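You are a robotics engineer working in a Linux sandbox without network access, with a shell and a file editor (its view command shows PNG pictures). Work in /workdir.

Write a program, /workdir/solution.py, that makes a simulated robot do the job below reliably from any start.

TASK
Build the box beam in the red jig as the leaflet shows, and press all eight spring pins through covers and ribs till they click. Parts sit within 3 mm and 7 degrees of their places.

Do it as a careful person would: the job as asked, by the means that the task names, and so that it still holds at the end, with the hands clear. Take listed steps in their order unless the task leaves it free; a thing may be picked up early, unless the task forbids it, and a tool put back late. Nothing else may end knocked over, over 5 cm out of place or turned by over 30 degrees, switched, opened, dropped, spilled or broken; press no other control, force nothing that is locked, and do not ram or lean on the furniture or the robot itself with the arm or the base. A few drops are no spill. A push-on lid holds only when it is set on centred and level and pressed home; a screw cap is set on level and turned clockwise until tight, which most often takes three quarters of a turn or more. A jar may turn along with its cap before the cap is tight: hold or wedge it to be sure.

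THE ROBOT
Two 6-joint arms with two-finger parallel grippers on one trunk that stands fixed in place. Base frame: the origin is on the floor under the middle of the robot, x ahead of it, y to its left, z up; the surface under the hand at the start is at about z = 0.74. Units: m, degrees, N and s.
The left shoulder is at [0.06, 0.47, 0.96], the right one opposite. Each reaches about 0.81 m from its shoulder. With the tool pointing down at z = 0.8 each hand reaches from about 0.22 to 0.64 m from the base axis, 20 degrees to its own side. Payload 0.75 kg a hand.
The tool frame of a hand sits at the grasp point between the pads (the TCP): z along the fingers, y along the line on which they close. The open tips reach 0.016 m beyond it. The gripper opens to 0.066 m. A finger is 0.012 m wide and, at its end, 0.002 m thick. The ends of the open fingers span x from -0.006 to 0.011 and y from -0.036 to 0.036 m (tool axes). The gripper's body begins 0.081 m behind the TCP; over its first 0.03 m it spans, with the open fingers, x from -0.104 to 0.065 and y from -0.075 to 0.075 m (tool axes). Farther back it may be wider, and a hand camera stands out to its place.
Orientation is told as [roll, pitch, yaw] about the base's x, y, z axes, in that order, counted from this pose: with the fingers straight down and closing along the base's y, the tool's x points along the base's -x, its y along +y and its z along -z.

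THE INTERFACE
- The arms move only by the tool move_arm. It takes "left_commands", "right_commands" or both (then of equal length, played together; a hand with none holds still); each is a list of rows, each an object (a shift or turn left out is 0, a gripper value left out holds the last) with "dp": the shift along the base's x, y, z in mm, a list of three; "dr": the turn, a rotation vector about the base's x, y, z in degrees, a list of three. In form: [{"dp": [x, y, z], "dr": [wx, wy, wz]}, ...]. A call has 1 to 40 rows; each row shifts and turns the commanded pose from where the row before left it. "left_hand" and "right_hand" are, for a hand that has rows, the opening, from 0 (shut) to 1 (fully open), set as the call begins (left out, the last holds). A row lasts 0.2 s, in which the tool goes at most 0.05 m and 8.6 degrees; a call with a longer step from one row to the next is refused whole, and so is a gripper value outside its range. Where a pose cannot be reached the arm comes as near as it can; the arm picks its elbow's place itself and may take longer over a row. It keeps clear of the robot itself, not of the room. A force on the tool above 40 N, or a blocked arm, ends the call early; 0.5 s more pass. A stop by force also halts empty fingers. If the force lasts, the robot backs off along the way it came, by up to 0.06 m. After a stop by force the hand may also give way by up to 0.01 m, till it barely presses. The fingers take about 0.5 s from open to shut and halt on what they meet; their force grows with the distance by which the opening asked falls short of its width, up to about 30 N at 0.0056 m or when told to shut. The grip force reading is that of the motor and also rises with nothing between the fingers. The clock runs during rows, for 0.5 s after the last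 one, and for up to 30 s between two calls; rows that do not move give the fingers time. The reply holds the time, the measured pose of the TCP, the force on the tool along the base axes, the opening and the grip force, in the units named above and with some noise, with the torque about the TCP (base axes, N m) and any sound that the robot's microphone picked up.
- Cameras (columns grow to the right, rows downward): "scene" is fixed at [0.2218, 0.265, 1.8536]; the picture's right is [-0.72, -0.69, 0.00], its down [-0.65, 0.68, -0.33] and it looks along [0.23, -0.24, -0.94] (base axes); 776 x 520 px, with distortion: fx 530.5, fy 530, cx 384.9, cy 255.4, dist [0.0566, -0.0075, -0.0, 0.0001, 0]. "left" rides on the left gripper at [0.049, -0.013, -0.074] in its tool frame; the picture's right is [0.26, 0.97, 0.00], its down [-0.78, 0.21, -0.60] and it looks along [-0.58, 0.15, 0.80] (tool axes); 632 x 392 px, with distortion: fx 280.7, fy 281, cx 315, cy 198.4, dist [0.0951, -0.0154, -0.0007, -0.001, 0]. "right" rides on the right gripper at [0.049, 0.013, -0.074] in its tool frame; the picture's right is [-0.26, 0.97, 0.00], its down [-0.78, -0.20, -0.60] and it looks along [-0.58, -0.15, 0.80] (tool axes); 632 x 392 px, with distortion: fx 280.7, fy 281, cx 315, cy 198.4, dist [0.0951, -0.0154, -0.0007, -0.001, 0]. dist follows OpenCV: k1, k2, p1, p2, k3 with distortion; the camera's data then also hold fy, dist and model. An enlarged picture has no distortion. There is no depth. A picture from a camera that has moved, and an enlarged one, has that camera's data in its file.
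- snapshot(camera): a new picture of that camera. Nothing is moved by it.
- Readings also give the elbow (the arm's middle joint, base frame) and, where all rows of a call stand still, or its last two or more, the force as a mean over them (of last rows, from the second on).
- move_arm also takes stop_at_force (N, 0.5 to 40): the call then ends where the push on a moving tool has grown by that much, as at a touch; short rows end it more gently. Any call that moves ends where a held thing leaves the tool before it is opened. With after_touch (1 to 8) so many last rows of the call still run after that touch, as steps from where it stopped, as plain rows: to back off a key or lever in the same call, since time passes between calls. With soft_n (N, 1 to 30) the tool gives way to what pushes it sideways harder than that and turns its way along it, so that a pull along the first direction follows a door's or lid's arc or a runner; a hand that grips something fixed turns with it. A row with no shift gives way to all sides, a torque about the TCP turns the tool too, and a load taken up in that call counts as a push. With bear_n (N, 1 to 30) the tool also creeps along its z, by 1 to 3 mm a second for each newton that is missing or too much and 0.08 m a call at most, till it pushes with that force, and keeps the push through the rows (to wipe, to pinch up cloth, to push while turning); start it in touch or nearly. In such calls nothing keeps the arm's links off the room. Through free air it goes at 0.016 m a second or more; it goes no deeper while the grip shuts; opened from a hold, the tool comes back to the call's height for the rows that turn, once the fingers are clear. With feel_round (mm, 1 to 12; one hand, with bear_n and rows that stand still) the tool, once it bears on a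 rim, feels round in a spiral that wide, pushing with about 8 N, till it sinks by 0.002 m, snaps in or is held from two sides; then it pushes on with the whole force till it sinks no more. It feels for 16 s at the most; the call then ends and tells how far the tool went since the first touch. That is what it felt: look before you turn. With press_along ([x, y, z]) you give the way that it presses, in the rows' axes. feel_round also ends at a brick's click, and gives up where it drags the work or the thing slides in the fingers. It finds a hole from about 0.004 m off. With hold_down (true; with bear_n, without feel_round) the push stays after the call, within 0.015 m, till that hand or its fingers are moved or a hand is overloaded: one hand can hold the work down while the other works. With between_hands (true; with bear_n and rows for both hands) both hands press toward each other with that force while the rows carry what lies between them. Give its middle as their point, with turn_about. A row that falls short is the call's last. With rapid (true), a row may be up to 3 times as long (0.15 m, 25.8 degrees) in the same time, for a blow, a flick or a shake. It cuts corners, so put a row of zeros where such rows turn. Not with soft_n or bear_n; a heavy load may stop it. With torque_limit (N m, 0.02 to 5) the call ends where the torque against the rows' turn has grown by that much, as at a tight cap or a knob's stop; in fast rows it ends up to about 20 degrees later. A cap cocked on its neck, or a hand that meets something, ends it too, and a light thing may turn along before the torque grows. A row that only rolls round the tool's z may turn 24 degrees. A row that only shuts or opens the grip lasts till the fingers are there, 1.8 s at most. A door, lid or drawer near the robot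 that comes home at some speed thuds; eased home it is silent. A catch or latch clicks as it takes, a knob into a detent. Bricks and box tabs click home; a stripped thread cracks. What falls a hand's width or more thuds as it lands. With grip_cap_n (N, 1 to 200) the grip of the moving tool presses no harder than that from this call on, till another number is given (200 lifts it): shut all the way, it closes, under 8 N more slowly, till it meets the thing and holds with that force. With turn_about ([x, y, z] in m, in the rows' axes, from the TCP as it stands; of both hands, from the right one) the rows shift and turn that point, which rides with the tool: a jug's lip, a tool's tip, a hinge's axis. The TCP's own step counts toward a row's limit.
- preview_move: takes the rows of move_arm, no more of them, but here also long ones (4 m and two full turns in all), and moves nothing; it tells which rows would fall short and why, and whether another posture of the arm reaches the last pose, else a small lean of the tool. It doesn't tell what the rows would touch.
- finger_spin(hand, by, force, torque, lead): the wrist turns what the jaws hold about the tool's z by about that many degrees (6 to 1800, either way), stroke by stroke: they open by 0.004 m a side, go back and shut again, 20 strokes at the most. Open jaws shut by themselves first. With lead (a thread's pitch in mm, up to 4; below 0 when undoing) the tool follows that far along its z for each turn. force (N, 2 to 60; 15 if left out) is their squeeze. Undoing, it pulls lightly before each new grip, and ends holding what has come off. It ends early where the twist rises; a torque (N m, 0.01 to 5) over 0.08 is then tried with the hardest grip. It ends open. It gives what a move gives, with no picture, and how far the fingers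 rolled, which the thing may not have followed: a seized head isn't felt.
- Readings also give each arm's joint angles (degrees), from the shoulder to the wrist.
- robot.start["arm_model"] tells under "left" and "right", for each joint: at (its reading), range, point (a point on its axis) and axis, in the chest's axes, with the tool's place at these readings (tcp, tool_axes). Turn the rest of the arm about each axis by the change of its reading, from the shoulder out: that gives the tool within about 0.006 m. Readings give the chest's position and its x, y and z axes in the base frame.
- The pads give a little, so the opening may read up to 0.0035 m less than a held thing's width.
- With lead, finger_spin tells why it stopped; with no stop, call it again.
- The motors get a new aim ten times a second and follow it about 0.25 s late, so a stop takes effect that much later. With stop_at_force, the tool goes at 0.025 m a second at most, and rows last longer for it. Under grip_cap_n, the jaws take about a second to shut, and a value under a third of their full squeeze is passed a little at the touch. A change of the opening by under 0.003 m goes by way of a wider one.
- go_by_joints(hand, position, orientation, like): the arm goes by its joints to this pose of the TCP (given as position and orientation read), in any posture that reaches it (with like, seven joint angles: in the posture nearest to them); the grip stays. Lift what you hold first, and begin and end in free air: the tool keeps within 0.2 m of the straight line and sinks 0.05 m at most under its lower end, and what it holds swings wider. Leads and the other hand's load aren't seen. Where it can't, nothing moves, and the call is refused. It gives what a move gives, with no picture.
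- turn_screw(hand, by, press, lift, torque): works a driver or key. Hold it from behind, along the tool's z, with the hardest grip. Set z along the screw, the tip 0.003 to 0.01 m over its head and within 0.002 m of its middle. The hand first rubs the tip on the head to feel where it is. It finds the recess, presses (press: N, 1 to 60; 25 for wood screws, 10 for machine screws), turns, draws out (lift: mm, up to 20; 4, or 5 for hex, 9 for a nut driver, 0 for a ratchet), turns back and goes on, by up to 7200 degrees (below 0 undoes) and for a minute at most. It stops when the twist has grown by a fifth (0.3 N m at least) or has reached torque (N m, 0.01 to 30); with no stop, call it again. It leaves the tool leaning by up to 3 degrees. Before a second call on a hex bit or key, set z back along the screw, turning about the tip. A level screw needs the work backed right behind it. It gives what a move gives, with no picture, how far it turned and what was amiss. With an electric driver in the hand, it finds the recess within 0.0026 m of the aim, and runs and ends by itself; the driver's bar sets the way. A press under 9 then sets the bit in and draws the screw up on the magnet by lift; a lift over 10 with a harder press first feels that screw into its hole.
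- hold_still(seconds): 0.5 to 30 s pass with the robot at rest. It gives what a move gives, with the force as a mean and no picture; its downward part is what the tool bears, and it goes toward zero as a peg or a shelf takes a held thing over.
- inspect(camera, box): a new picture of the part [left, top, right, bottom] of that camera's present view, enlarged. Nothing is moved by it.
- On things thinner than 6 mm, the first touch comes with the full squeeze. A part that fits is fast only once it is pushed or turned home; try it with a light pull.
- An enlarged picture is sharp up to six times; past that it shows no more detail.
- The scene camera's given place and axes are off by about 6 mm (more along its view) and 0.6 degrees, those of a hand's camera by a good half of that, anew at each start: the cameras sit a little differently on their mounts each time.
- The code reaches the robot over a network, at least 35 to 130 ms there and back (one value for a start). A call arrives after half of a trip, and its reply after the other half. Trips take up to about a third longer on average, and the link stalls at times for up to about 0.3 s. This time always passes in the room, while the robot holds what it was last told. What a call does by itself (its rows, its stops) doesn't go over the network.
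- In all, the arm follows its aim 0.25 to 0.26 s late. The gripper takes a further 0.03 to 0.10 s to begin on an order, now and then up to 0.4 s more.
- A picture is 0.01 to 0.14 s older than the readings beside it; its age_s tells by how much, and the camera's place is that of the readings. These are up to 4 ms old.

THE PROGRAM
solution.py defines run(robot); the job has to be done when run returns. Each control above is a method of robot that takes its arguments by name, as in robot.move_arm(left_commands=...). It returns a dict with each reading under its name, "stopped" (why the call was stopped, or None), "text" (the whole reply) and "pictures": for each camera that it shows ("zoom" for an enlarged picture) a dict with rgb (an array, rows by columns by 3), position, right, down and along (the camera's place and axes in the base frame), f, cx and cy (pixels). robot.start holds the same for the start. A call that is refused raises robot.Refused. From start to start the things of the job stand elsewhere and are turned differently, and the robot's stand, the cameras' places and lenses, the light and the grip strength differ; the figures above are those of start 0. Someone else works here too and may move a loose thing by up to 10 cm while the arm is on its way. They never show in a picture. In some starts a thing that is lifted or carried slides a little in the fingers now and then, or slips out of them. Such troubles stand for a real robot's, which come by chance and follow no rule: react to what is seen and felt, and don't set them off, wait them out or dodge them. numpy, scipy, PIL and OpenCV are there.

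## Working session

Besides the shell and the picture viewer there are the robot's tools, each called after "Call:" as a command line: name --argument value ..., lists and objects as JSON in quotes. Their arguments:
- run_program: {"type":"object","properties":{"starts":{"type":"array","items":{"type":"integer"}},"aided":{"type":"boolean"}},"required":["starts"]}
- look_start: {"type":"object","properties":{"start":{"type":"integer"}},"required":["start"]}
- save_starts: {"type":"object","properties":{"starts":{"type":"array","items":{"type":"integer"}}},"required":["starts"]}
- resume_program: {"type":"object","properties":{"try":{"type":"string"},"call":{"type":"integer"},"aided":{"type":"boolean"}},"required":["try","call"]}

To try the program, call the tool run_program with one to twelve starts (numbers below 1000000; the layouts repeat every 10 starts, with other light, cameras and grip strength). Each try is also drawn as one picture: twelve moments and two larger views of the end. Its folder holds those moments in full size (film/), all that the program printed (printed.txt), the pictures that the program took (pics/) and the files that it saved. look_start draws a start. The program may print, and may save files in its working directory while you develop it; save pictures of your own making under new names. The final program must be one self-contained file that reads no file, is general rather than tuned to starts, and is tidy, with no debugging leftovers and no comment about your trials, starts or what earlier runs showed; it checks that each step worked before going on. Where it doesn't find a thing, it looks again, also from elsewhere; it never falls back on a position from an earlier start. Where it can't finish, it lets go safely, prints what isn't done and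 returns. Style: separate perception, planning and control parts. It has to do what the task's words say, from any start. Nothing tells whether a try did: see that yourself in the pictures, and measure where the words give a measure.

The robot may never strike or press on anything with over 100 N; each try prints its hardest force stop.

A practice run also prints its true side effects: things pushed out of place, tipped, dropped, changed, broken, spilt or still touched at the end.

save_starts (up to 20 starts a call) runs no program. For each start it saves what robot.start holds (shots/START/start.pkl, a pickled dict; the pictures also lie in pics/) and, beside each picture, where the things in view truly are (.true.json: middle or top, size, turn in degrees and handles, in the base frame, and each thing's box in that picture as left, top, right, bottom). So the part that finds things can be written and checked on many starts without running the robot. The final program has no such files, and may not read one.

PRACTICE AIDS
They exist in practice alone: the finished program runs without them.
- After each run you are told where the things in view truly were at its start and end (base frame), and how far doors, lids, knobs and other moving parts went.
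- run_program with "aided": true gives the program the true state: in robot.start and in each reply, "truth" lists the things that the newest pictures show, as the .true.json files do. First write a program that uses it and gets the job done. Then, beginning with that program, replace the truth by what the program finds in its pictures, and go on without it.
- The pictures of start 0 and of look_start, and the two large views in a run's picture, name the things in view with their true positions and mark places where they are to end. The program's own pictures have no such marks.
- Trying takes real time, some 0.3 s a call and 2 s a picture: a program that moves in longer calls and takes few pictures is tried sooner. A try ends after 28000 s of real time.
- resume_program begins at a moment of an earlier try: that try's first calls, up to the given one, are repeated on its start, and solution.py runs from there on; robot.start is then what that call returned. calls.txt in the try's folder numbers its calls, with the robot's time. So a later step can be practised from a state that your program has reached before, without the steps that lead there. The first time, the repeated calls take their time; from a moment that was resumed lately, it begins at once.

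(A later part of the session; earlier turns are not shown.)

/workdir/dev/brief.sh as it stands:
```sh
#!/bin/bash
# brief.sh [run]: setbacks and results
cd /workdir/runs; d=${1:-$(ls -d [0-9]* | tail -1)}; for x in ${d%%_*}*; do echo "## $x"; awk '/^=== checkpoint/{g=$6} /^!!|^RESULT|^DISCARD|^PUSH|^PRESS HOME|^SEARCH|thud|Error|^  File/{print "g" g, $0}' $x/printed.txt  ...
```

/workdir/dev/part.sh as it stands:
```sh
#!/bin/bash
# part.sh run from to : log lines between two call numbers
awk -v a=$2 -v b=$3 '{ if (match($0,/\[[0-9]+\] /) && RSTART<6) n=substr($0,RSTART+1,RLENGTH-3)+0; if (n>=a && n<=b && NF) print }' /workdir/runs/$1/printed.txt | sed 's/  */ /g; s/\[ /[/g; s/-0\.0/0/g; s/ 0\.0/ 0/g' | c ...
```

Call:
run_program --starts '[143,145,146,147,148,149,150,151,152,153,154,155]'

```text
start 143: the program ran to its end; ended at 1858 s after 808 calls; force stops 0; side effects: none; picture: runs/057_start143/film.png
truly, at the start (base frame, m): notched channel middle [0.371, 0.101, 0.763], turned -85.0 degrees; flanged rib middle [0.397, 0.305, 0.759], turned 89.0 degrees; flanged rib middle [0.673, 0.198, 0.759], turned 102.0 degrees; flanged rib middle [0.646, 0.109, 0.759], turned -174.0 degrees; flanged rib middle [0.646, 0.323, 0.759], turned 137.0 degrees; baffle plate middle [0.545, 0.33, 0.779], turned -90.0 degrees; baffle plate middle [0.545, 0.29, 0.779], turned -90.0 degrees; baffle plate middle [0.545, 0.25, 0.779], turned -90.0 degrees; hat cover middle [0.272, -0.063, 0.748], turned 104.0 degrees; hat cover middle [0.42, -0.283, 0.748], turned -84.0 degrees; spring pin middle [0.749, -0.328, 0.746], turned 135.0 degrees; spring pin middle [0.292, -0.328, 0.746], turned -161.0 degrees; spring pin middle [0.325, -0.166, 0.746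], turned 103.0 degrees; spring pin middle [0.332, -0.26, 0.746], turned -110.0 degrees; spring pin middle [0.41, -0.165, 0.746], turned -19.0 degrees; spring pin middle [0.626, -0.193, 0.746], turned -118.0 degrees
truly, at the end (base frame, m): notched channel middle [0.505, 0.01, 0.773], turned 90.0 degrees; flanged rib middle [0.505, 0.105, 0.771], turned -90.0 degrees; flanged rib middle [0.505, -0.023, 0.771], turned -90.0 degrees; flanged rib middle [0.505, -0.086, 0.771], turned 90.0 degrees; flanged rib middle [0.505, 0.043, 0.771], turned 90.0 degrees; baffle plate middle [0.505, -0.119, 0.785], turned 90.0 degrees; baffle plate middle [0.505, 0.009, 0.785], turned -90.0 degrees; baffle plate middle [0.505, 0.138, 0.785], turned -90.0 degrees; hat cover middle [0.505, -0.054, 0.798], turned 90.0 degrees; hat cover middle [0.506, 0.074, 0.798], turned 90.0 degrees; spring pin middle [0.489, -0.024, 0.803], turned 88.0 degrees; spring pin middle [0.522, 0.104, 0.803], turned 58.0 degrees; spring pin middle [0.522, 0.044, 0.803], turned 104.0 degrees; spring pin middle [0.489, 0.044, 0.803], turned 106.0 degrees; spring pin middle [0.489, 0.104, 0.803], turned 141.0 degrees; spring pin middle [0.488, -0.085, 0.803], turned 74.0 degrees

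start 145: the program ran to its end; ended at 1840 s after 844 calls; force stops 0; side effects: none; picture: runs/057_start145/film.png
truly, at the start (base frame, m): notched channel middle [0.378, -0.001, 0.763], turned 94.0 degrees; flanged rib middle [0.364, 0.207, 0.759], turned -17.0 degrees; flanged rib middle [0.375, 0.382, 0.759], turned 89.0 degrees; flanged rib middle [0.458, 0.429, 0.759], turned -146.0 degrees; flanged rib middle [0.666, 0.227, 0.759], turned -126.0 degrees; baffle plate middle [0.545, 0.38, 0.779], turned -90.0 degrees; baffle plate middle [0.545, 0.34, 0.779], turned -90.0 degrees; baffle plate middle [0.545, 0.3, 0.779], turned -90.0 degrees; hat cover middle [0.36, -0.292, 0.748], turned 118.0 degrees; hat cover middle [0.493, -0.366, 0.748], turned -8.0 degrees; spring pin middle [0.627, -0.06, 0.746], turned -172.0 degrees; spring pin middle [0.625, 0.085, 0.746], turned -41.0 degrees; spring pin middle [0.27, 0.052, 0.746], turned 42.0 degrees; spring pin middle [0.407, -0.194, 0.746], turned 87.0 degrees; spring pin middle [0.673, -0.129, 0.746], turned 168.0 degrees; spring pin middle [0.442, -0.119, 0.746], turned -159.0 degrees
truly, at the end (base frame, m): notched channel middle [0.505, 0.06, 0.773], turned 90.0 degrees; flanged rib middle [0.505, 0.093, 0.771], turned 90.0 degrees; baffle plate middle [0.505, -0.068, 0.785], turned 90.0 degrees; baffle plate middle [0.506, 0.06, 0.785], turned -90.0 degrees; baffle plate middle [0.505, 0.188, 0.785], turned -90.0 degrees; hat cover middle [0.505, 0.124, 0.798], turned 90.0 degrees; hat cover middle [0.505, -0.004, 0.798], turned -90.0 degrees; spring pin middle [0.614, -0.006, 0.746], turned 40.0 degrees; spring pin middle [0.522, 0.154, 0.803], turned 87.0 degrees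; spring pin middle [0.522, 0.094, 0.803], turned 105.0 degrees; spring pin middle [0.488, 0.094, 0.803], turned 171.0 degrees; spring pin middle [0.488, -0.034, 0.803], turned 111.0 degrees; spring pin middle [0.522, 0.026, 0.803], turned 105.0 degrees; spring pin middle [0.489, 0.154, 0.802], turned 158.0 degrees; spring pin middle [0.521, -0.034, 0.803], turned 75.0 degrees; blue clevis bracket middle [0.36, -0.895, 0.755], turned -86.0 degrees

start 146: the program ran to its end; ended at 1889 s after 830 calls; force stops 0; side effects: none; picture: runs/057_start146/film.png
truly, at the start (base frame, m): notched channel middle [0.421, 0.097, 0.763], turned -91.0 degrees; flanged rib middle [0.328, 0.014, 0.759], turned -114.0 degrees; flanged rib middle [0.715, 0.336, 0.759], turned 87.0 degrees; flanged rib middle [0.454, 0.294, 0.759], turned 56.0 degrees; flanged rib middle [0.35, 0.309, 0.759], turned -123.0 degrees; baffle plate middle [0.595, 0.43, 0.779], turned -90.0 degrees; baffle plate middle [0.595, 0.39, 0.779], turned -90.0 degrees; baffle plate middle [0.595, 0.35, 0.779], turned -90.0 degrees; hat cover middle [0.362, -0.21, 0.748], turned 16.0 degrees; hat cover middle [0.484, -0.269, 0.748], turned -75.0 degrees; spring pin middle [0.628, 0.052, 0.746], turned 158.0 degrees; spring pin middle [0.685, -0.289, 0.746], turned 38.0 degrees; spring pin middle [0.291, -0.113, 0.746], turned -73.0 degrees; spring pin middle [0.461, -0.149, 0.746], turned 20.0 degrees; spring pin middle [0.49, 0.089, 0.746], turned -167.0 degrees; spring pin middle [0.493, -0.092, 0.746], turned 72.0 degrees
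truly, at the end (base frame, m): notched channel middle [0.555, 0.11, 0.773], turned -90.0 degrees; flanged rib middle [0.556, 0.015, 0.771], turned 90.0 degrees; flanged rib middle [0.555, 0.077, 0.771], turned -90.0 degrees; flanged rib middle [0.555, 0.143, 0.771], turned 89.0 degrees; baffle plate middle [0.556, -0.018, 0.785], turned 90.0 degrees; baffle plate middle [0.556, 0.11, 0.785], turned -90.0 degrees; baffle plate middle [0.555, 0.238, 0.785], turned -90.0 degrees; hat cover middle [0.555, 0.046, 0.798], turned -90.0 degrees; hat cover middle [0.555, 0.174, 0.798], turned 90.0 degrees; spring pin middle [0.572, 0.204, 0.803], turned 153.0 degrees; spring pin middle [0.539, 0.016, 0.803], turned 55.0 degrees; spring pin middle [0.571, 0.076, 0.803], turned 86.0 degrees; spring pin middle [0.572, 0.144, 0.803], turned 106.0 degrees; spring pin middle [0.538, 0.077, 0.802], turned 70.0 degrees; spring pin middle [0.538, 0.144, 0.803], turned 69.0 degrees; spring pin middle [0.539, 0.204, 0.803], turned 118.0 degrees

start 147: the program ran to its end; ended at 1822 s after 852 calls; force stops 0; side effects: none; picture: runs/057_start147/film.png
truly, at the start (base frame, m): notched channel middle [0.375, -0.029, 0.763], turned -98.0 degrees; flanged rib middle [0.527, 0.137, 0.759], turned 7.0 degrees; flanged rib middle [0.565, 0.305, 0.759], turned -76.0 degrees; flanged rib middle [0.511, 0.253, 0.759], turned -78.0 degrees; flanged rib middle [0.431, 0.302, 0.759], turned -103.0 degrees; baffle plate middle [0.595, 0.23, 0.779], turned -90.0 degrees; baffle plate middle [0.595, 0.19, 0.779], turned -90.0 degrees; baffle plate middle [0.595, 0.15, 0.779], turned -90.0 degrees; hat cover middle [0.382, -0.383, 0.748], turned -84.0 degrees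; hat cover middle [0.457, -0.34, 0.748], turned -86.0 degrees; spring pin middle [0.366, -0.258, 0.746], turned 22.0 degrees; spring pin middle [0.479, -0.065, 0.749], turned -92.0 degrees; spring pin middle [0.319, -0.203, 0.746], turned 7.0 degrees; spring pin middle [0.529, -0.278, 0.746], turned -114.0 degrees; spring pin middle [0.627, -0.214, 0.748], turned -85.0 degrees; spring pin middle [0.78, -0.43, 0.746], turned 29.0 degrees
truly, at the end (base frame, m): notched channel middle [0.555, -0.09, 0.773], turned -90.0 degrees; flanged rib middle [0.555, -0.185, 0.771], turned 90.0 degrees; flanged rib middle [0.555, -0.123, 0.771], turned -90.0 degrees; flanged rib middle [0.555, -0.057, 0.771], turned 90.0 degrees; baffle plate middle [0.555, -0.218, 0.785], turned 90.0 degrees; baffle plate middle [0.555, -0.09, 0.785], turned 90.0 degrees; baffle plate middle [0.555, 0.038, 0.785], turned -90.0 degrees; hat cover middle [0.556, -0.025, 0.798], turned -90.0 degrees; hat cover middle [0.556, -0.154, 0.798], turned -90.0 degrees; spring pin middle [0.572, 0.004, 0.803], turned 144.0 degrees; spring pin middle [0.539, 0.004, 0.803], turned 97.0 degrees; spring pin middle [0.572, -0.056, 0.803], turned 124.0 degrees; spring pin middle [0.571, -0.184, 0.803], turned -62.0 degrees; spring pin middle [0.538, -0.184, 0.803], turned 45.0 degrees; spring pin middle [0.539, -0.124, 0.802], turned 58.0 degrees; spring pin middle [0.539, -0.056, 0.803], turned 88.0 degrees

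start 148: the program ran to its end; ended at 1787 s after 758 calls; force stops 0; side effects: none; picture: runs/057_start148/film.png
truly, at the start (base frame, m): notched channel middle [0.386, 0.0, 0.763], turned -112.0 degrees; flanged rib middle [0.437, 0.316, 0.759], turned 82.0 degrees; flanged rib middle [0.655, 0.202, 0.759], turned -165.0 degrees; flanged rib middle [0.595, 0.433, 0.759], turned -33.0 degrees; flanged rib middle [0.424, 0.249, 0.759], turned 12.0 degrees; baffle plate middle [0.595, 0.33, 0.779], turned -90.0 degrees; baffle plate middle [0.595, 0.29, 0.779], turned -90.0 degrees; baffle plate middle [0.595, 0.25, 0.779], turned -90.0 degrees; hat cover middle [0.34, -0.399, 0.748], turned -93.0 degrees; hat cover middle [0.443, -0.237, 0.748], turned 2.0 degrees; spring pin middle [0.642, -0.052, 0.746], turned -118.0 degrees; spring pin middle [0.516, -0.159, 0.755], turned -3.0 degrees; spring pin middle [0.656, -0.125, 0.746], turned 134.0 degrees; spring pin middle [0.334, -0.28, 0.746], turned -144.0 degrees; spring pin middle [0.496, 0.074, 0.755], turned -82.0 degrees; spring pin middle [0.593, -0.422, 0.746], turned 92.0 degrees
truly, at the end (base frame, m): notched channel middle [0.555, 0.01, 0.773], turned -90.0 degrees; baffle plate middle [0.555, -0.118, 0.785], turned 90.0 degrees; baffle plate middle [0.555, 0.01, 0.785], turned -90.0 degrees; baffle plate middle [0.556, 0.139, 0.785], turned -90.0 degrees; hat cover middle [0.556, 0.075, 0.798], turned -90.0 degrees; hat cover middle [0.555, -0.053, 0.798], turned -90.0 degrees; spring pin middle [0.572, 0.104, 0.803], turned 141.0 degrees; spring pin middle [0.539, 0.044, 0.803], turned 69.0 degrees; spring pin middle [0.538, -0.084, 0.803], turned 76.0 degrees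; spring pin middle [0.539, 0.105, 0.803], turned 131.0 degrees; spring pin middle [0.571, -0.084, 0.803], turned 111.0 degrees; spring pin middle [0.572, -0.024, 0.803], turned -130.0 degrees; spring pin middle [0.572, 0.044, 0.803], turned 108.0 degrees; spring pin middle [0.539, -0.024, 0.802], turned 51.0 degrees

start 149: the program ran to its end; ended at 1707 s after 789 calls; force stops 0; side effects: none; picture: runs/057_start149/film.png
truly, at the start (base frame, m): notched channel middle [0.43, 0.003, 0.763], turned -91.0 degrees; flanged rib middle [0.335, 0.25, 0.759], turned 172.0 degrees; flanged rib middle [0.551, 0.401, 0.759], turned 100.0 degrees; flanged rib middle [0.708, 0.134, 0.759], turned -164.0 degrees; flanged rib middle [0.438, 0.419, 0.759], turned 165.0 degrees; baffle plate middle [0.595, 0.33, 0.779], turned -90.0 degrees; baffle plate middle [0.595, 0.29, 0.779], turned -90.0 degrees; baffle plate middle [0.595, 0.25, 0.779], turned -90.0 degrees; hat cover middle [0.328, -0.219, 0.748], turned -91.0 degrees; hat cover middle [0.438, -0.237, 0.748], turned 113.0 degrees; spring pin middle [0.65, -0.228, 0.746], turned 49.0 degrees; spring pin middle [0.679, -0.443, 0.746], turned -152.0 degrees; spring pin middle [0.356, -0.377, 0.746], turned -179.0 degrees; spring pin middle [0.648, -0.061, 0.746], turned 153.0 degrees; spring pin middle [0.432, -0.395, 0.746], turned -77.0 degrees; spring pin middle [0.346, 0.046, 0.746], turned -84.0 degrees
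truly, at the end (base frame, m): notched channel middle [0.555, 0.01, 0.773], turned -90.0 degrees; flanged rib middle [0.556, -0.023, 0.771], turned -90.0 degrees; flanged rib middle [0.555, -0.085, 0.771], turned 90.0 degrees; baffle plate middle [0.555, -0.118, 0.785], turned 90.0 degrees; baffle plate middle [0.555, 0.011, 0.785], turned -90.0 degrees; baffle plate middle [0.555, 0.138, 0.785], turned -90.0 degrees; hat cover middle [0.556, 0.074, 0.798], turned -90.0 degrees; hat cover middle [0.555, -0.053, 0.798], turned -90.0 degrees; spring pin middle [0.572, -0.024, 0.803], turned 123.0 degrees; spring pin middle [0.539, 0.044, 0.803], turned 113.0 degrees; spring pin middle [0.539, 0.104, 0.803], turned 132.0 degrees; spring pin middle [0.572, 0.104, 0.803], turned 122.0 degrees; spring pin middle [0.539, -0.024, 0.803], turned 93.0 degrees; spring pin middle [0.572, 0.044, 0.803], turned 76.0 degrees; spring pin middle [0.571, -0.084, 0.804], turned 65.0 degrees; spring pin middle [0.538, -0.083, 0.803], turned -172.0 degrees

start 150: the program ran to its end; ended at 1937 s after 898 calls; force stops 0; side effects: none; picture: runs/057_start150/film.png
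truly, at the start (base frame, m): notched channel middle [0.418, 0.064, 0.763], turned -90.0 degrees; flanged rib middle [0.489, 0.151, 0.759], turned -4.0 degrees; flanged rib middle [0.442, 0.263, 0.759], turned -121.0 degrees; flanged rib middle [0.501, 0.557, 0.759], turned -164.0 degrees; flanged rib middle [0.336, 0.299, 0.759], turned 74.0 degrees; baffle plate middle [0.595, 0.43, 0.779], turned -90.0 degrees; baffle plate middle [0.595, 0.39, 0.779], turned -90.0 degrees; baffle plate middle [0.595, 0.35, 0.779], turned -90.0 degrees; hat cover middle [0.352, -0.183, 0.748], turned -13.0 degrees; hat cover middle [0.468, -0.162, 0.748], turned -97.0 degrees; spring pin middle [0.413, -0.269, 0.746], turned -16.0 degrees; spring pin middle [0.327, 0.208, 0.746], turned 57.0 degrees; spring pin middle [0.601, -0.31, 0.746], turned 121.0 degrees; spring pin middle [0.369, -0.1, 0.746], turned -81.0 degrees; spring pin middle [0.478, -0.28, 0.746], turned -67.0 degrees; spring pin middle [0.474, 0.043, 0.746], turned 170.0 degrees
truly, at the end (base frame, m): notched channel middle [0.555, 0.11, 0.773], turned -90.0 degrees; flanged rib middle [0.556, 0.076, 0.771], turned -90.0 degrees; flanged rib middle [0.556, 0.014, 0.771], turned 90.0 degrees; flanged rib middle [0.556, 0.143, 0.771], turned 90.0 degrees; baffle plate middle [0.556, -0.019, 0.785], turned 90.0 degrees; baffle plate middle [0.556, 0.109, 0.785], turned -90.0 degrees; baffle plate middle [0.555, 0.238, 0.785], turned -90.0 degrees; hat cover middle [0.556, 0.173, 0.798], turned 90.0 degrees; hat cover middle [0.556, 0.045, 0.798], turned 90.0 degrees; spring pin middle [0.539, 0.204, 0.803], turned 47.0 degrees; spring pin middle [0.572, 0.204, 0.803], turned 109.0 degrees; spring pin middle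 [0.539, 0.015, 0.803], turned 114.0 degrees; spring pin middle [0.539, 0.144, 0.803], turned 122.0 degrees; spring pin middle [0.572, 0.075, 0.803], turned 38.0 degrees; spring pin middle [0.572, 0.015, 0.803], turned -57.0 degrees; spring pin middle [0.539, 0.075, 0.802], turned 108.0 degrees

start 151: the program ran to its end; ended at 1758 s after 783 calls; force stops 0; side effects: none; picture: runs/057_start151/film.png
truly, at the start (base frame, m): notched channel middle [0.409, 0.086, 0.763], turned 93.0 degrees; flanged rib middle [0.609, 0.102, 0.759], turned -9.0 degrees; flanged rib middle [0.663, 0.263, 0.759], turned -86.0 degrees; flanged rib middle [0.638, 0.185, 0.759], turned -18.0 degrees; flanged rib middle [0.389, 0.315, 0.759], turned -66.0 degrees; baffle plate middle [0.545, 0.33, 0.779], turned -90.0 degrees; baffle plate middle [0.545, 0.29, 0.779], turned -90.0 degrees; baffle plate middle [0.545, 0.25, 0.779], turned -90.0 degrees; hat cover middle [0.674, -0.314, 0.748], turned 42.0 degrees; hat cover middle [0.626, -0.079, 0.748], turned 102.0 degrees; spring pin middle [0.398, -0.255, 0.746], turned -31.0 degrees; spring pin middle [0.325, -0.301, 0.746], turned 120.0 degrees; spring pin middle [0.523, -0.183, 0.746], turned -101.0 degrees; spring pin middle [0.277, -0.172, 0.746], turned 118.0 degrees; spring pin middle [0.321, -0.018, 0.746], turned 91.0 degrees; spring pin middle [0.436, -0.108, 0.746], turned 10.0 degrees
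truly, at the end (base frame, m): notched channel middle [0.505, 0.01, 0.773], turned 90.0 degrees; baffle plate middle [0.505, -0.118, 0.785], turned 90.0 degrees; baffle plate middle [0.505, 0.009, 0.785], turned -90.0 degrees; baffle plate middle [0.506, 0.138, 0.785], turned -90.0 degrees; hat cover middle [0.505, 0.074, 0.798], turned 90.0 degrees; hat cover middle [0.505, -0.054, 0.798], turned 90.0 degrees; spring pin middle [0.521, -0.084, 0.803], turned 75.0 degrees; spring pin middle [0.489, 0.104, 0.803], turned 100.0 degrees; spring pin middle [0.488, -0.024, 0.803], turned 111.0 degrees; spring pin middle [0.521, 0.044, 0.803], turned 92.0 degrees; spring pin middle [0.521, -0.025, 0.803], turned 70.0 degrees; spring pin middle [0.488, -0.085, 0.803], turned 153.0 degrees; spring pin middle [0.522, 0.104, 0.803], turned 87.0 degrees; spring pin middle [0.488, 0.044, 0.802], turned 118.0 degrees; spacer sleeve middle [0.382, 0.859, 0.769], turned -90.0 degrees; spacer sleeve middle [0.382, 0.913, 0.769], turned -90.0 degrees

start 152: the program ran to its end; ended at 1616 s after 724 calls; force stops 0; side effects: none; picture: runs/057_start152/film.png
truly, at the start (base frame, m): notched channel middle [0.361, 0.056, 0.763], turned -92.0 degrees; flanged rib middle [0.353, 0.348, 0.759], turned 74.0 degrees; flanged rib middle [0.272, 0.064, 0.759], turned -168.0 degrees; flanged rib middle [0.282, 0.24, 0.759], turned -38.0 degrees; flanged rib middle [0.409, 0.283, 0.759], turned 154.0 degrees; baffle plate middle [0.545, 0.28, 0.779], turned -90.0 degrees; baffle plate middle [0.545, 0.24, 0.779], turned -90.0 degrees; baffle plate middle [0.545, 0.2, 0.779], turned -90.0 degrees; hat cover middle [0.331, -0.393, 0.748], turned 42.0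 degrees; hat cover middle [0.443, -0.352, 0.748], turned -96.0 degrees; spring pin middle [0.581, -0.224, 0.746], turned -110.0 degrees; spring pin middle [0.688, -0.272, 0.746], turned -158.0 degrees; spring pin middle [0.583, -0.359, 0.746], turned 164.0 degrees; spring pin middle [0.39, -0.145, 0.746], turned -93.0 degrees; spring pin middle [0.603, -0.076, 0.746], turned -159.0 degrees; spring pin middle [0.354, -0.239, 0.746], turned -173.0 degrees
truly, at the end (base frame, m): notched channel middle [0.505, -0.04, 0.773], turned -90.0 degrees; flanged rib middle [0.505, -0.134, 0.771], turned 90.0 degrees; baffle plate middle [0.505, -0.167, 0.785], turned 90.0 degrees; baffle plate middle [0.506, -0.04, 0.785], turned -90.0 degrees; baffle plate middle [0.505, 0.089, 0.785], turned -90.0 degrees; hat cover middle [0.506, -0.103, 0.798], turned -90.0 degrees; hat cover middle [0.506, 0.025, 0.798], turned 90.0 degrees; spring pin middle [0.49, -0.073, 0.803], turned 45.0 degrees; spring pin middle [0.489, -0.133, 0.803], turned 79.0 degrees; spring pin middle [0.522, -0.073, 0.803], turned 111.0 degrees; spring pin middle [0.489, -0.005, 0.803], turned 101.0 degrees; spring pin middle [0.522, -0.005, 0.803], turned 87.0 degrees; spring pin middle [0.522, 0.055, 0.803], turned 100.0 degrees; spring pin middle [0.489, 0.054, 0.802], turned 105.0 degrees; spring pin middle [0.522, -0.133, 0.803], turned 90.0 degrees; orange rivet box middle [0.41, -0.915, 0.754], turned -4.0 degrees

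start 153: the program ran to its end; ended at 1628 s after 743 calls; force stops 0; side effects: none; picture: runs/057_start153/film.png
truly, at the start (base frame, m): notched channel middle [0.371, 0.101, 0.763], turned -85.0 degrees; flanged rib middle [0.397, 0.305, 0.759], turned 89.0 degrees; flanged rib middle [0.673, 0.198, 0.759], turned 102.0 degrees; flanged rib middle [0.646, 0.109, 0.759], turned -174.0 degrees; flanged rib middle [0.646, 0.323, 0.759], turned 137.0 degrees; baffle plate middle [0.545, 0.33, 0.779], turned -90.0 degrees; baffle plate middle [0.545, 0.29, 0.779], turned -90.0 degrees; baffle plate middle [0.545, 0.25, 0.779], turned -90.0 degrees; hat cover middle [0.272, -0.063, 0.748], turned 104.0 degrees; hat cover middle [0.42, -0.283, 0.748], turned -84.0 degrees; spring pin middle [0.749, -0.328, 0.746], turned 135.0 degrees; spring pin middle [0.292, -0.328, 0.746], turned -161.0 degrees; spring pin middle [0.325, -0.166, 0.746], turned 103.0 degrees; spring pin middle [0.332, -0.26, 0.746], turned -110.0 degrees; spring pin middle [0.41, -0.165, 0.746], turned -19.0 degrees; spring pin middle [0.626, -0.193, 0.746], turned -118.0 degrees
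truly, at the end (base frame, m): notched channel middle [0.505, 0.01, 0.773], turned -90.0 degrees; flanged rib middle [0.506, 0.105, 0.771], turned -90.0 degrees; baffle plate middle [0.506, -0.118, 0.785], turned 90.0 degrees; baffle plate middle [0.506, 0.011, 0.785], turned -90.0 degrees; baffle plate middle [0.506, 0.138, 0.785], turned -90.0 degrees; hat cover middle [0.506, -0.053, 0.798], turned 90.0 degrees; hat cover middle [0.506, 0.074, 0.798], turned 90.0 degrees; spring pin middle [0.489, -0.024, 0.803], turned 57.0 degrees; spring pin middle [0.489, 0.104, 0.803], turned 119.0 degrees; spring pin middle [0.522, 0.104, 0.803], turned -75.0 degrees; spring pin middle [0.522, 0.044, 0.803], turned 118.0 degrees; spring pin middle [0.489, 0.044, 0.803], turned 153.0 degrees; spring pin middle [0.489, -0.084, 0.803], turned 92.0 degrees; spring pin middle [0.522, -0.083, 0.802], turned 75.0 degrees; spring pin middle [0.522, -0.023, 0.803], turned 58.0 degrees; orange rivet box middle [0.41, -0.865, 0.754], turned -4.0 degrees

start 154: the program ran to its end; ended at 1844 s after 812 calls; force stops 0; side effects: none; picture: runs/057_start154/film.png
truly, at the start (base frame, m): notched channel middle [0.363, -0.03, 0.763], turned -90.0 degrees; flanged rib middle [0.487, 0.373, 0.759], turned -161.0 degrees; flanged rib middle [0.58, 0.161, 0.759], turned -80.0 degrees; flanged rib middle [0.346, 0.185, 0.759], turned -153.0 degrees; flanged rib middle [0.415, 0.194, 0.759], turned -79.0 degrees; baffle plate middle [0.545, 0.28, 0.779], turned -90.0 degrees; baffle plate middle [0.545, 0.24, 0.779], turned -90.0 degrees; baffle plate middle [0.545, 0.2, 0.779], turned -90.0 degrees; hat cover middle [0.283, -0.149, 0.748], turned 80.0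 degrees; hat cover middle [0.426, -0.259, 0.748], turned 163.0 degrees; spring pin middle [0.661, -0.401, 0.746], turned -98.0 degrees; spring pin middle [0.423, -0.065, 0.746], turned 170.0 degrees; spring pin middle [0.507, -0.406, 0.746], turned -90.0 degrees; spring pin middle [0.274, -0.403, 0.746], turned -152.0 degrees; spring pin middle [0.438, -0.118, 0.75], turned -63.0 degrees; spring pin middle [0.435, -0.177, 0.746], turned -3.0 degrees
truly, at the end (base frame, m): notched channel middle [0.505, -0.04, 0.773], turned -90.0 degrees; flanged rib middle [0.505, 0.055, 0.771], turned -90.0 degrees; baffle plate middle [0.506, -0.167, 0.785], turned 90.0 degrees; baffle plate middle [0.505, -0.04, 0.785], turned 90.0 degrees; baffle plate middle [0.505, 0.089, 0.785], turned -90.0 degrees; hat cover middle [0.505, 0.025, 0.798], turned 90.0 degrees; hat cover middle [0.506, -0.104, 0.798], turned 90.0 degrees; spring pin middle [0.521, 0.054, 0.803], turned 69.0 degrees; spring pin middle [0.488, 0.054, 0.803], turned 71.0 degrees; spring pin middle [0.522, -0.073, 0.803], turned 86.0 degrees; spring pin middle [0.522, -0.006, 0.803], turned 99.0 degrees; spring pin middle [0.522, -0.134, 0.803], turned 93.0 degrees; spring pin middle [0.489, -0.134, 0.803], turned 26.0 degrees; spring pin middle [0.489, -0.074, 0.803], turned 95.0 degrees; spring pin middle [0.489, -0.006, 0.803], turned 123.0 degrees; orange rivet box middle [0.41, -0.915, 0.754], turned -4.0 degrees

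start 155: the program ran to its end; ended at 1900 s after 865 calls; force stops 0; side effects: none; picture: runs/057_start155/film.png
truly, at the start (base frame, m): notched channel middle [0.378, -0.001, 0.763], turned 94.0 degrees; flanged rib middle [0.364, 0.207, 0.759], turned -17.0 degrees; flanged rib middle [0.375, 0.382, 0.759], turned 89.0 degrees; flanged rib middle [0.458, 0.429, 0.759], turned -146.0 degrees; flanged rib middle [0.666, 0.227, 0.759], turned -126.0 degrees; baffle plate middle [0.545, 0.38, 0.779], turned -90.0 degrees; baffle plate middle [0.545, 0.34, 0.779], turned -90.0 degrees; baffle plate middle [0.545, 0.3, 0.779], turned -90.0 degrees; hat cover middle [0.36, -0.292, 0.748], turned 118.0 degrees; hat cover middle [0.493, -0.366, 0.748], turned -8.0 degrees; spring pin middle [0.627, -0.06, 0.746], turned -172.0 degrees; spring pin middle [0.625, 0.085, 0.746], turned -41.0 degrees; spring pin middle [0.27, 0.052, 0.746], turned 42.0 degrees; spring pin middle [0.407, -0.194, 0.746], turned 87.0 degrees; spring pin middle [0.673, -0.129, 0.746], turned 168.0 degrees; spring pin middle [0.442, -0.119, 0.746], turned -159.0 degrees
truly, at the end (base frame, m): notched channel middle [0.505, 0.06, 0.773], turned 90.0 degrees; flanged rib middle [0.505, -0.035, 0.771], turned 90.0 degrees; flanged rib middle [0.506, 0.027, 0.771], turned -90.0 degrees; baffle plate middle [0.505, -0.069, 0.785], turned 90.0 degrees; baffle plate middle [0.506, 0.059, 0.785], turned -90.0 degrees; baffle plate middle [0.506, 0.188, 0.785], turned 90.0 degrees; hat cover middle [0.505, 0.124, 0.798], turned 90.0 degrees; hat cover middle [0.505, -0.005, 0.798], turned -90.0 degrees; spring pin middle [0.521, 0.094, 0.803], turned 136.0 degrees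; spring pin middle [0.522, 0.154, 0.803], turned 95.0 degrees; spring pin middle [0.489, 0.154, 0.802], turned 133.0 degrees; spring pin middle [0.489, 0.094, 0.803], turned 113.0 degrees; spring pin middle [0.489, 0.026, 0.803], turned 137.0 degrees; spring pin middle [0.489, -0.034, 0.802], turned -161.0 degrees; spring pin middle [0.522, -0.034, 0.803], turned 142.0 degrees; spring pin middle [0.522, 0.026, 0.802], turned 92.0 degrees
```

```bash
cd /workdir && for d in runs/057_start*; do echo "$d: $(tail -n 3 $d/printed.txt | grep -i 'beam is built\|Not done')"; done; dev/brief.sh 057 | cut -c1-200 | head -120
```

```text
runs/057_start143: 
runs/057_start145: 
runs/057_start146: 
runs/057_start147: 
runs/057_start148: 
runs/057_start149: 
runs/057_start150: 
runs/057_start151: 
runs/057_start152: 
runs/057_start153: 
runs/057_start154: 
runs/057_start155: 
## 057_start143
g1) !! [95] the rib has slid in the fingers
g11) !! [500] the pin has slid in the fingers
g18) RESULT 18 calls 808 real 1791
## 057_start145
g2) !! [125] the rib has slid in the fingers
g3) !! [157] the left arm's move ended early: stopped in row 7 (left hand): the held thing left the tool
g17) !! [712] the right arm's move ended early: stopped in row 7 (right hand): the held thing left the tool
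g17) PUSH pin [674. -71. 746.] by right t49L way [-4. 16. 0.]
g17) PUSH pin [676. -73. 747.] by right t49L way [-4. 16. 0.]
g17) !! [744] no hand gets at the pin
g17) SEARCH ['pin']
g17) PUSH pin [616. -13. 746.] by right t43L way [-13. 9. 0.]
g17) PUSH pin [615. -15. 746.] by right t43L way [-14. 8. 0.]
g17) SEARCH ['pin']
g17) !! [777] no hand gets at the pin
g17) SEARCH ['pin']
g17) !! [790] no hand gets at the pin
g17) SEARCH ['pin']
g17) !! [803] no hand gets at the pin
g17) SEARCH ['pin']
g17) !! [816] no hand gets at the pin
g17) SEARCH ['pin']
g17) !! [829] no hand gets at the pin
g17) SEARCH ['pin']
g17) !! [842] no hand gets at the pin
g17) RESULT 17 calls 844 real 1795
## 057_start146
g SEARCH ['pin']
g0) PUSH pin [623. 50. 746.] by left t43H way [12. 37. 0.]
g0) PUSH pin [624. 50. 746.] by left t37H way [18. 19. 0.]
g0) SEARCH ['pin']
g18) RESULT 18 calls 830 real 1871
## 057_start147
g9) !! [417] the right arm's move ended early: stopped in row 8 (right hand): the held thing left the tool
g16) !! [708] the right arm's move ended early: stopped in row 6 (right hand): the held thing left the tool
g17) !! [800] the right arm's move ended early: stopped in row 9 (right hand): the held thing left the tool
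g18) RESULT 18 calls 852 real 1811
## 057_start148
g13) !! [517] the fingers shut to 0 mm on the pin
g18) RESULT 18 calls 758 real 1742
## 057_start149
g11) !! [504] the pin doesn't go in
g15) !! [627] the pin is not seen in the fingers
g15) !! [628] the right arm's move ended early: stopped in row 1 (right hand): the held thing left the tool
g16) !! [698] the right arm's move ended early: stopped in row 11 (right hand): the held thing left the tool
g18) RESULT 18 calls 789 real 1704
## 057_start150
g0) PUSH pin [639. -225. 746.] by right t22H way [-3. -39. 0.]
g0) PUSH pin [638. -225. 746.] by right t22H way [-1. -39. 0.]
g0) PUSH pin [636. 47. 746.] by left t43H way [24. 54. 0.]
g0) PUSH pin [636. 46. 746.] by left t43H way [25. 53. 0.]
g0) DISCARD pin
g0) !! [132] the channel is not where it was
g11) !! [581] the pin is not seen in the fingers
g18) RESULT 18 calls 898 real 1919
## 057_start151
g0) PUSH pin [526. -185. 746.] by right t0H way [38. 7. 0.]
g0) PUSH pin [520. -185. 746.] by right t0H way [38. 9. 0.]
g0) PUSH pin [526. -186. 746.] by right t0H way [38. 8. 0.]
g0) PUSH pin [520. -185. 746.] by right t0H way [38. 9. 0.]
g3) !! [166] the fingers shut to 55 mm on the rib
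g8) !! [386] the cover is not where it was
g17) PUSH pin [555. -184. 746.] by right t12H way [59. -3. 0.]
g17) PUSH pin [555. -185. 746.] by right t12H way [59. -4. 0.]
g18) RESULT 18 calls 783 real 1822
## 057_start152
g9) PUSH pin [589. -354. 746.] by right t12L way [19. -56. 0.]
g9) PUSH pin [585. -352. 746.] by right t0H way [6. -59. 0.]
g18) RESULT 18 calls 724 real 1690
## 057_start153
g10) !! [428] the pin is not where it was
g18) RESULT 18 calls 743 real 1660
## 057_start154
g10) !! [428] the right arm's move ended early: stopped in row 8 (right hand): the held thing left the tool
g11) !! [490] the pin is not where it was
g18) RESULT 18 calls 812 real 1756
## 057_start155
g SEARCH ['rib']
g5) !! [277] the baffle is held up, 15 mm short
g8) !! [420] the cover has slid in the fingers
g11) !! [543] the pin isn't home
g11) PRESS HOME [0.1 -0.5 3.5 1.5 1.5 -84.3]
g15) !! [714] the pin isn't home
g15) PRESS HOME [0.1 -0.0 3.6 -0.6 0.1 -95.8]
g16) !! [742] the pin is not where it was
g17) !! [843] the pin has slid in the fingers
g18) RESULT 18 calls 865 real 1909
```

```bash
cd /workdir && dev/part.sh 057_start145 700 780 190 | grep -v 'glide\|seen_pl'; ls runs/057_start145 | tr '\n' ' ' | cut -c1-1500
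```

```text
=== checkpoint call 700 (goal 17) t=1546 cpu=92
PICK pin [631. -63. 746.] by right t43H o30 w12 sk[-12 -26] cost 6.6 final False
 [702] resting_fit 0.39/0.23 n84 d [-0.7 -2.2 0.1 0.1 0 -4.4]
 [702] resting_fit 0.31/0.12 n86 d [4.9 -0.9 0.2 0.4 0 -8.2]
PICK pin [632. -65. 747.] by right t43H o32 w12 sk[0 -26] cost 5.7 final False
 [704] resting_fit 0.41/0.25 n92 d [-1.0 0.1 0.1 0 0 -0.4]
 [704] resting_fit 0.28/0.11 n96 d [0.8 0.9 0.2 0.2 0 -4.1]
 [706] step h10 [0.3 0.8 10.8] rot 0.2
 [707] step h6 [1.2 0.2 7.9] rot 1.0
 [708] grip 19 -> 18.6 force 0
 [709] step h1 [2.0 0 5.4] rot 0.8
 [710] grip 0 -> 11.1 force 8.2
 [711] grip 0 -> 10.4 force 23.5
 [712] move_arm: stopped in row 7 (right hand): the held thing left the tool; the commanded pose is now the measured one
!! [712] the right arm's move ended early: stopped in row 7 (right hand): the held thing left the tool; the commanded pose is now the measured one
the right arm's move ended early: stopped in row 7 (right hand): the held thing left the tool; the commanded pose is now the measured one
SURVEY pin[674 -71 746]
PUSH pin [674. -71. 746.] by right t49L way [-4. 16. 0.]
 [726] resting_fit 0.44/0.25 n66 d [1.4 -2.1 0 0.1 0 -0.9]
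 [726] resting_fit 0.36/0.13 n66 d [1.1 -2.3 0.1 0.6 0.1 -4.8]
PUSH pin [676. -73. 747.] by right t49L way [-4. 16. 0.]
 [728] resting_fit 0.44/0.32 n53 d [0.0 -0.6 -0.1 0.1 0 -0.6]
 [728] resting_fit 0.30/0.09 n64 d [3.8 -0.4 0.5 1.0 0.1 -8.7]
 [730] step h4 [0.8 -1.4 3.9] rot 0.2
 [731] step h0 [0.1 0.2 0.5] rot 0.2
 [734] step h0 [0.4 -0.6 0.2] rot 0.2
SURVEY pin[615 -11 746]
!! [744] no hand gets at the pin
no hand gets at the pin
SEARCH ['pin']
 [754] look_at [615. -11. 770.] from [-39. -95. 205.]
SURVEY pin[616 -13 746]
PUSH pin [616. -13. 746.] by right t43L way [-13. 9. 0.]
 [756] resting_fit 0.50/0.28 n93 d [-2.4 -2.6 -0.3 -0.2 -0.1 3.9]
 [756] resting_fit 0.44/0.23 n97 d [1.0 -0.2 0 -0.3 -0.3 5.1]
PUSH pin [615. -15. 746.] by right t43L way [-14. 8. 0.]
 [758] resting_fit 0.49/0.25 n92 d [-0.4 0 -0.2 -0.1 -0.1 0.2]
 [758] resting_fit 0.41/0.18 n99 d [0.1 0.7 0 -0.1 -0.1 1.3]
 [760] step h4 [-0.2 0.5 3.6] rot 0.5
 [761] step h0 [0.6 0.5 0.3] rot 0.5
 [764] step h0 [1.4 0.3 1.8] rot 0.3
SEARCH ['pin']
 [777] look_at [604. -8. 770.] from [-37. -95. 207.]
SURVEY pin[618 -9 746]
!! [777] no hand gets at the pin
no hand gets at the pin
SEARCH ['pin']
calls.txt ck_111.pkl ck_150.pkl ck_194.pkl ck_238.pkl ck_271.pkl ck_303.pkl ck_354.pkl ck_403.pkl ck_435.pkl ck_45.pkl ck_462.pkl ck_488.pkl ck_531.pkl ck_558.pkl ck_599.pkl ck_651.pkl ck_700.pkl ck_85.pkl film film.png fits.pkl moves.pkl pics printed.txt solution.py v048.jpg v055.jpg v058.jpg v065.jpg v071.jpg v073.jpg v077.jpg v083.jpg v085.jpg v087.jpg v093.jpg v096.jpg v100.jpg v109.jpg v111.jpg v113.jpg v119.jpg v121.jpg v125.jpg v127.jpg v129.jpg v132.jpg v135.jpg v139.jpg v148.jpg v150.jpg v152.jpg v170.jpg v176.jpg v179.jpg v183.jpg v192.jpg v194.jpg v196.jpg v202.jpg v204.jpg v207.jpg v215.jpg v217.jpg v219.jpg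 v221.jpg v225.jpg v232.jpg v236.jpg v238.jpg v242.jpg v248.jpg v250.jpg v253.jpg v256.jpg v260.jpg v269.jpg v271.jpg v273.jpg v279.jpg v281.jpg v283.jpg v285.jpg v292.jpg v301.jpg v303.jpg v305.jpg v311.jpg v314.jpg v318.jpg v326.jpg v329.jpg v332.jpg v335.jpg v342.jpg v351.jpg v354.jpg v356.jpg v362.jpg v365.jpg v375.jpg v381.jpg v383.jpg v387.jpg v393.jpg v401.jpg v403.jpg v407.jpg v413.jpg v416.jpg v420.jpg v426.jpg v433.jpg v435.jpg v440.jpg v447.jpg v449.jpg v453.jpg v465.jpg v472.jpg v475.jpg v479.jpg v490.jpg v497.jpg v500.jpg v508.jpg v515.jpg v518.jpg v522.jpg v536.jpg v543.jpg v545.jpg v549.jpg v560.jpg v567.jpg v569.jpg v576.jpg v583.jpg v586.jpg v590.jpg v602.jpg v609.jpg v611.jpg v621.jpg v628.jpg v630.jpg v643.jpg v656.jpg v659.jpg v666.jpg v669.jpg v677.jpg v684.jpg v687.jpg v691.jpg v702.jpg v704.jpg v726.jpg v728.jpg v756.jpg v758.jpg 
```

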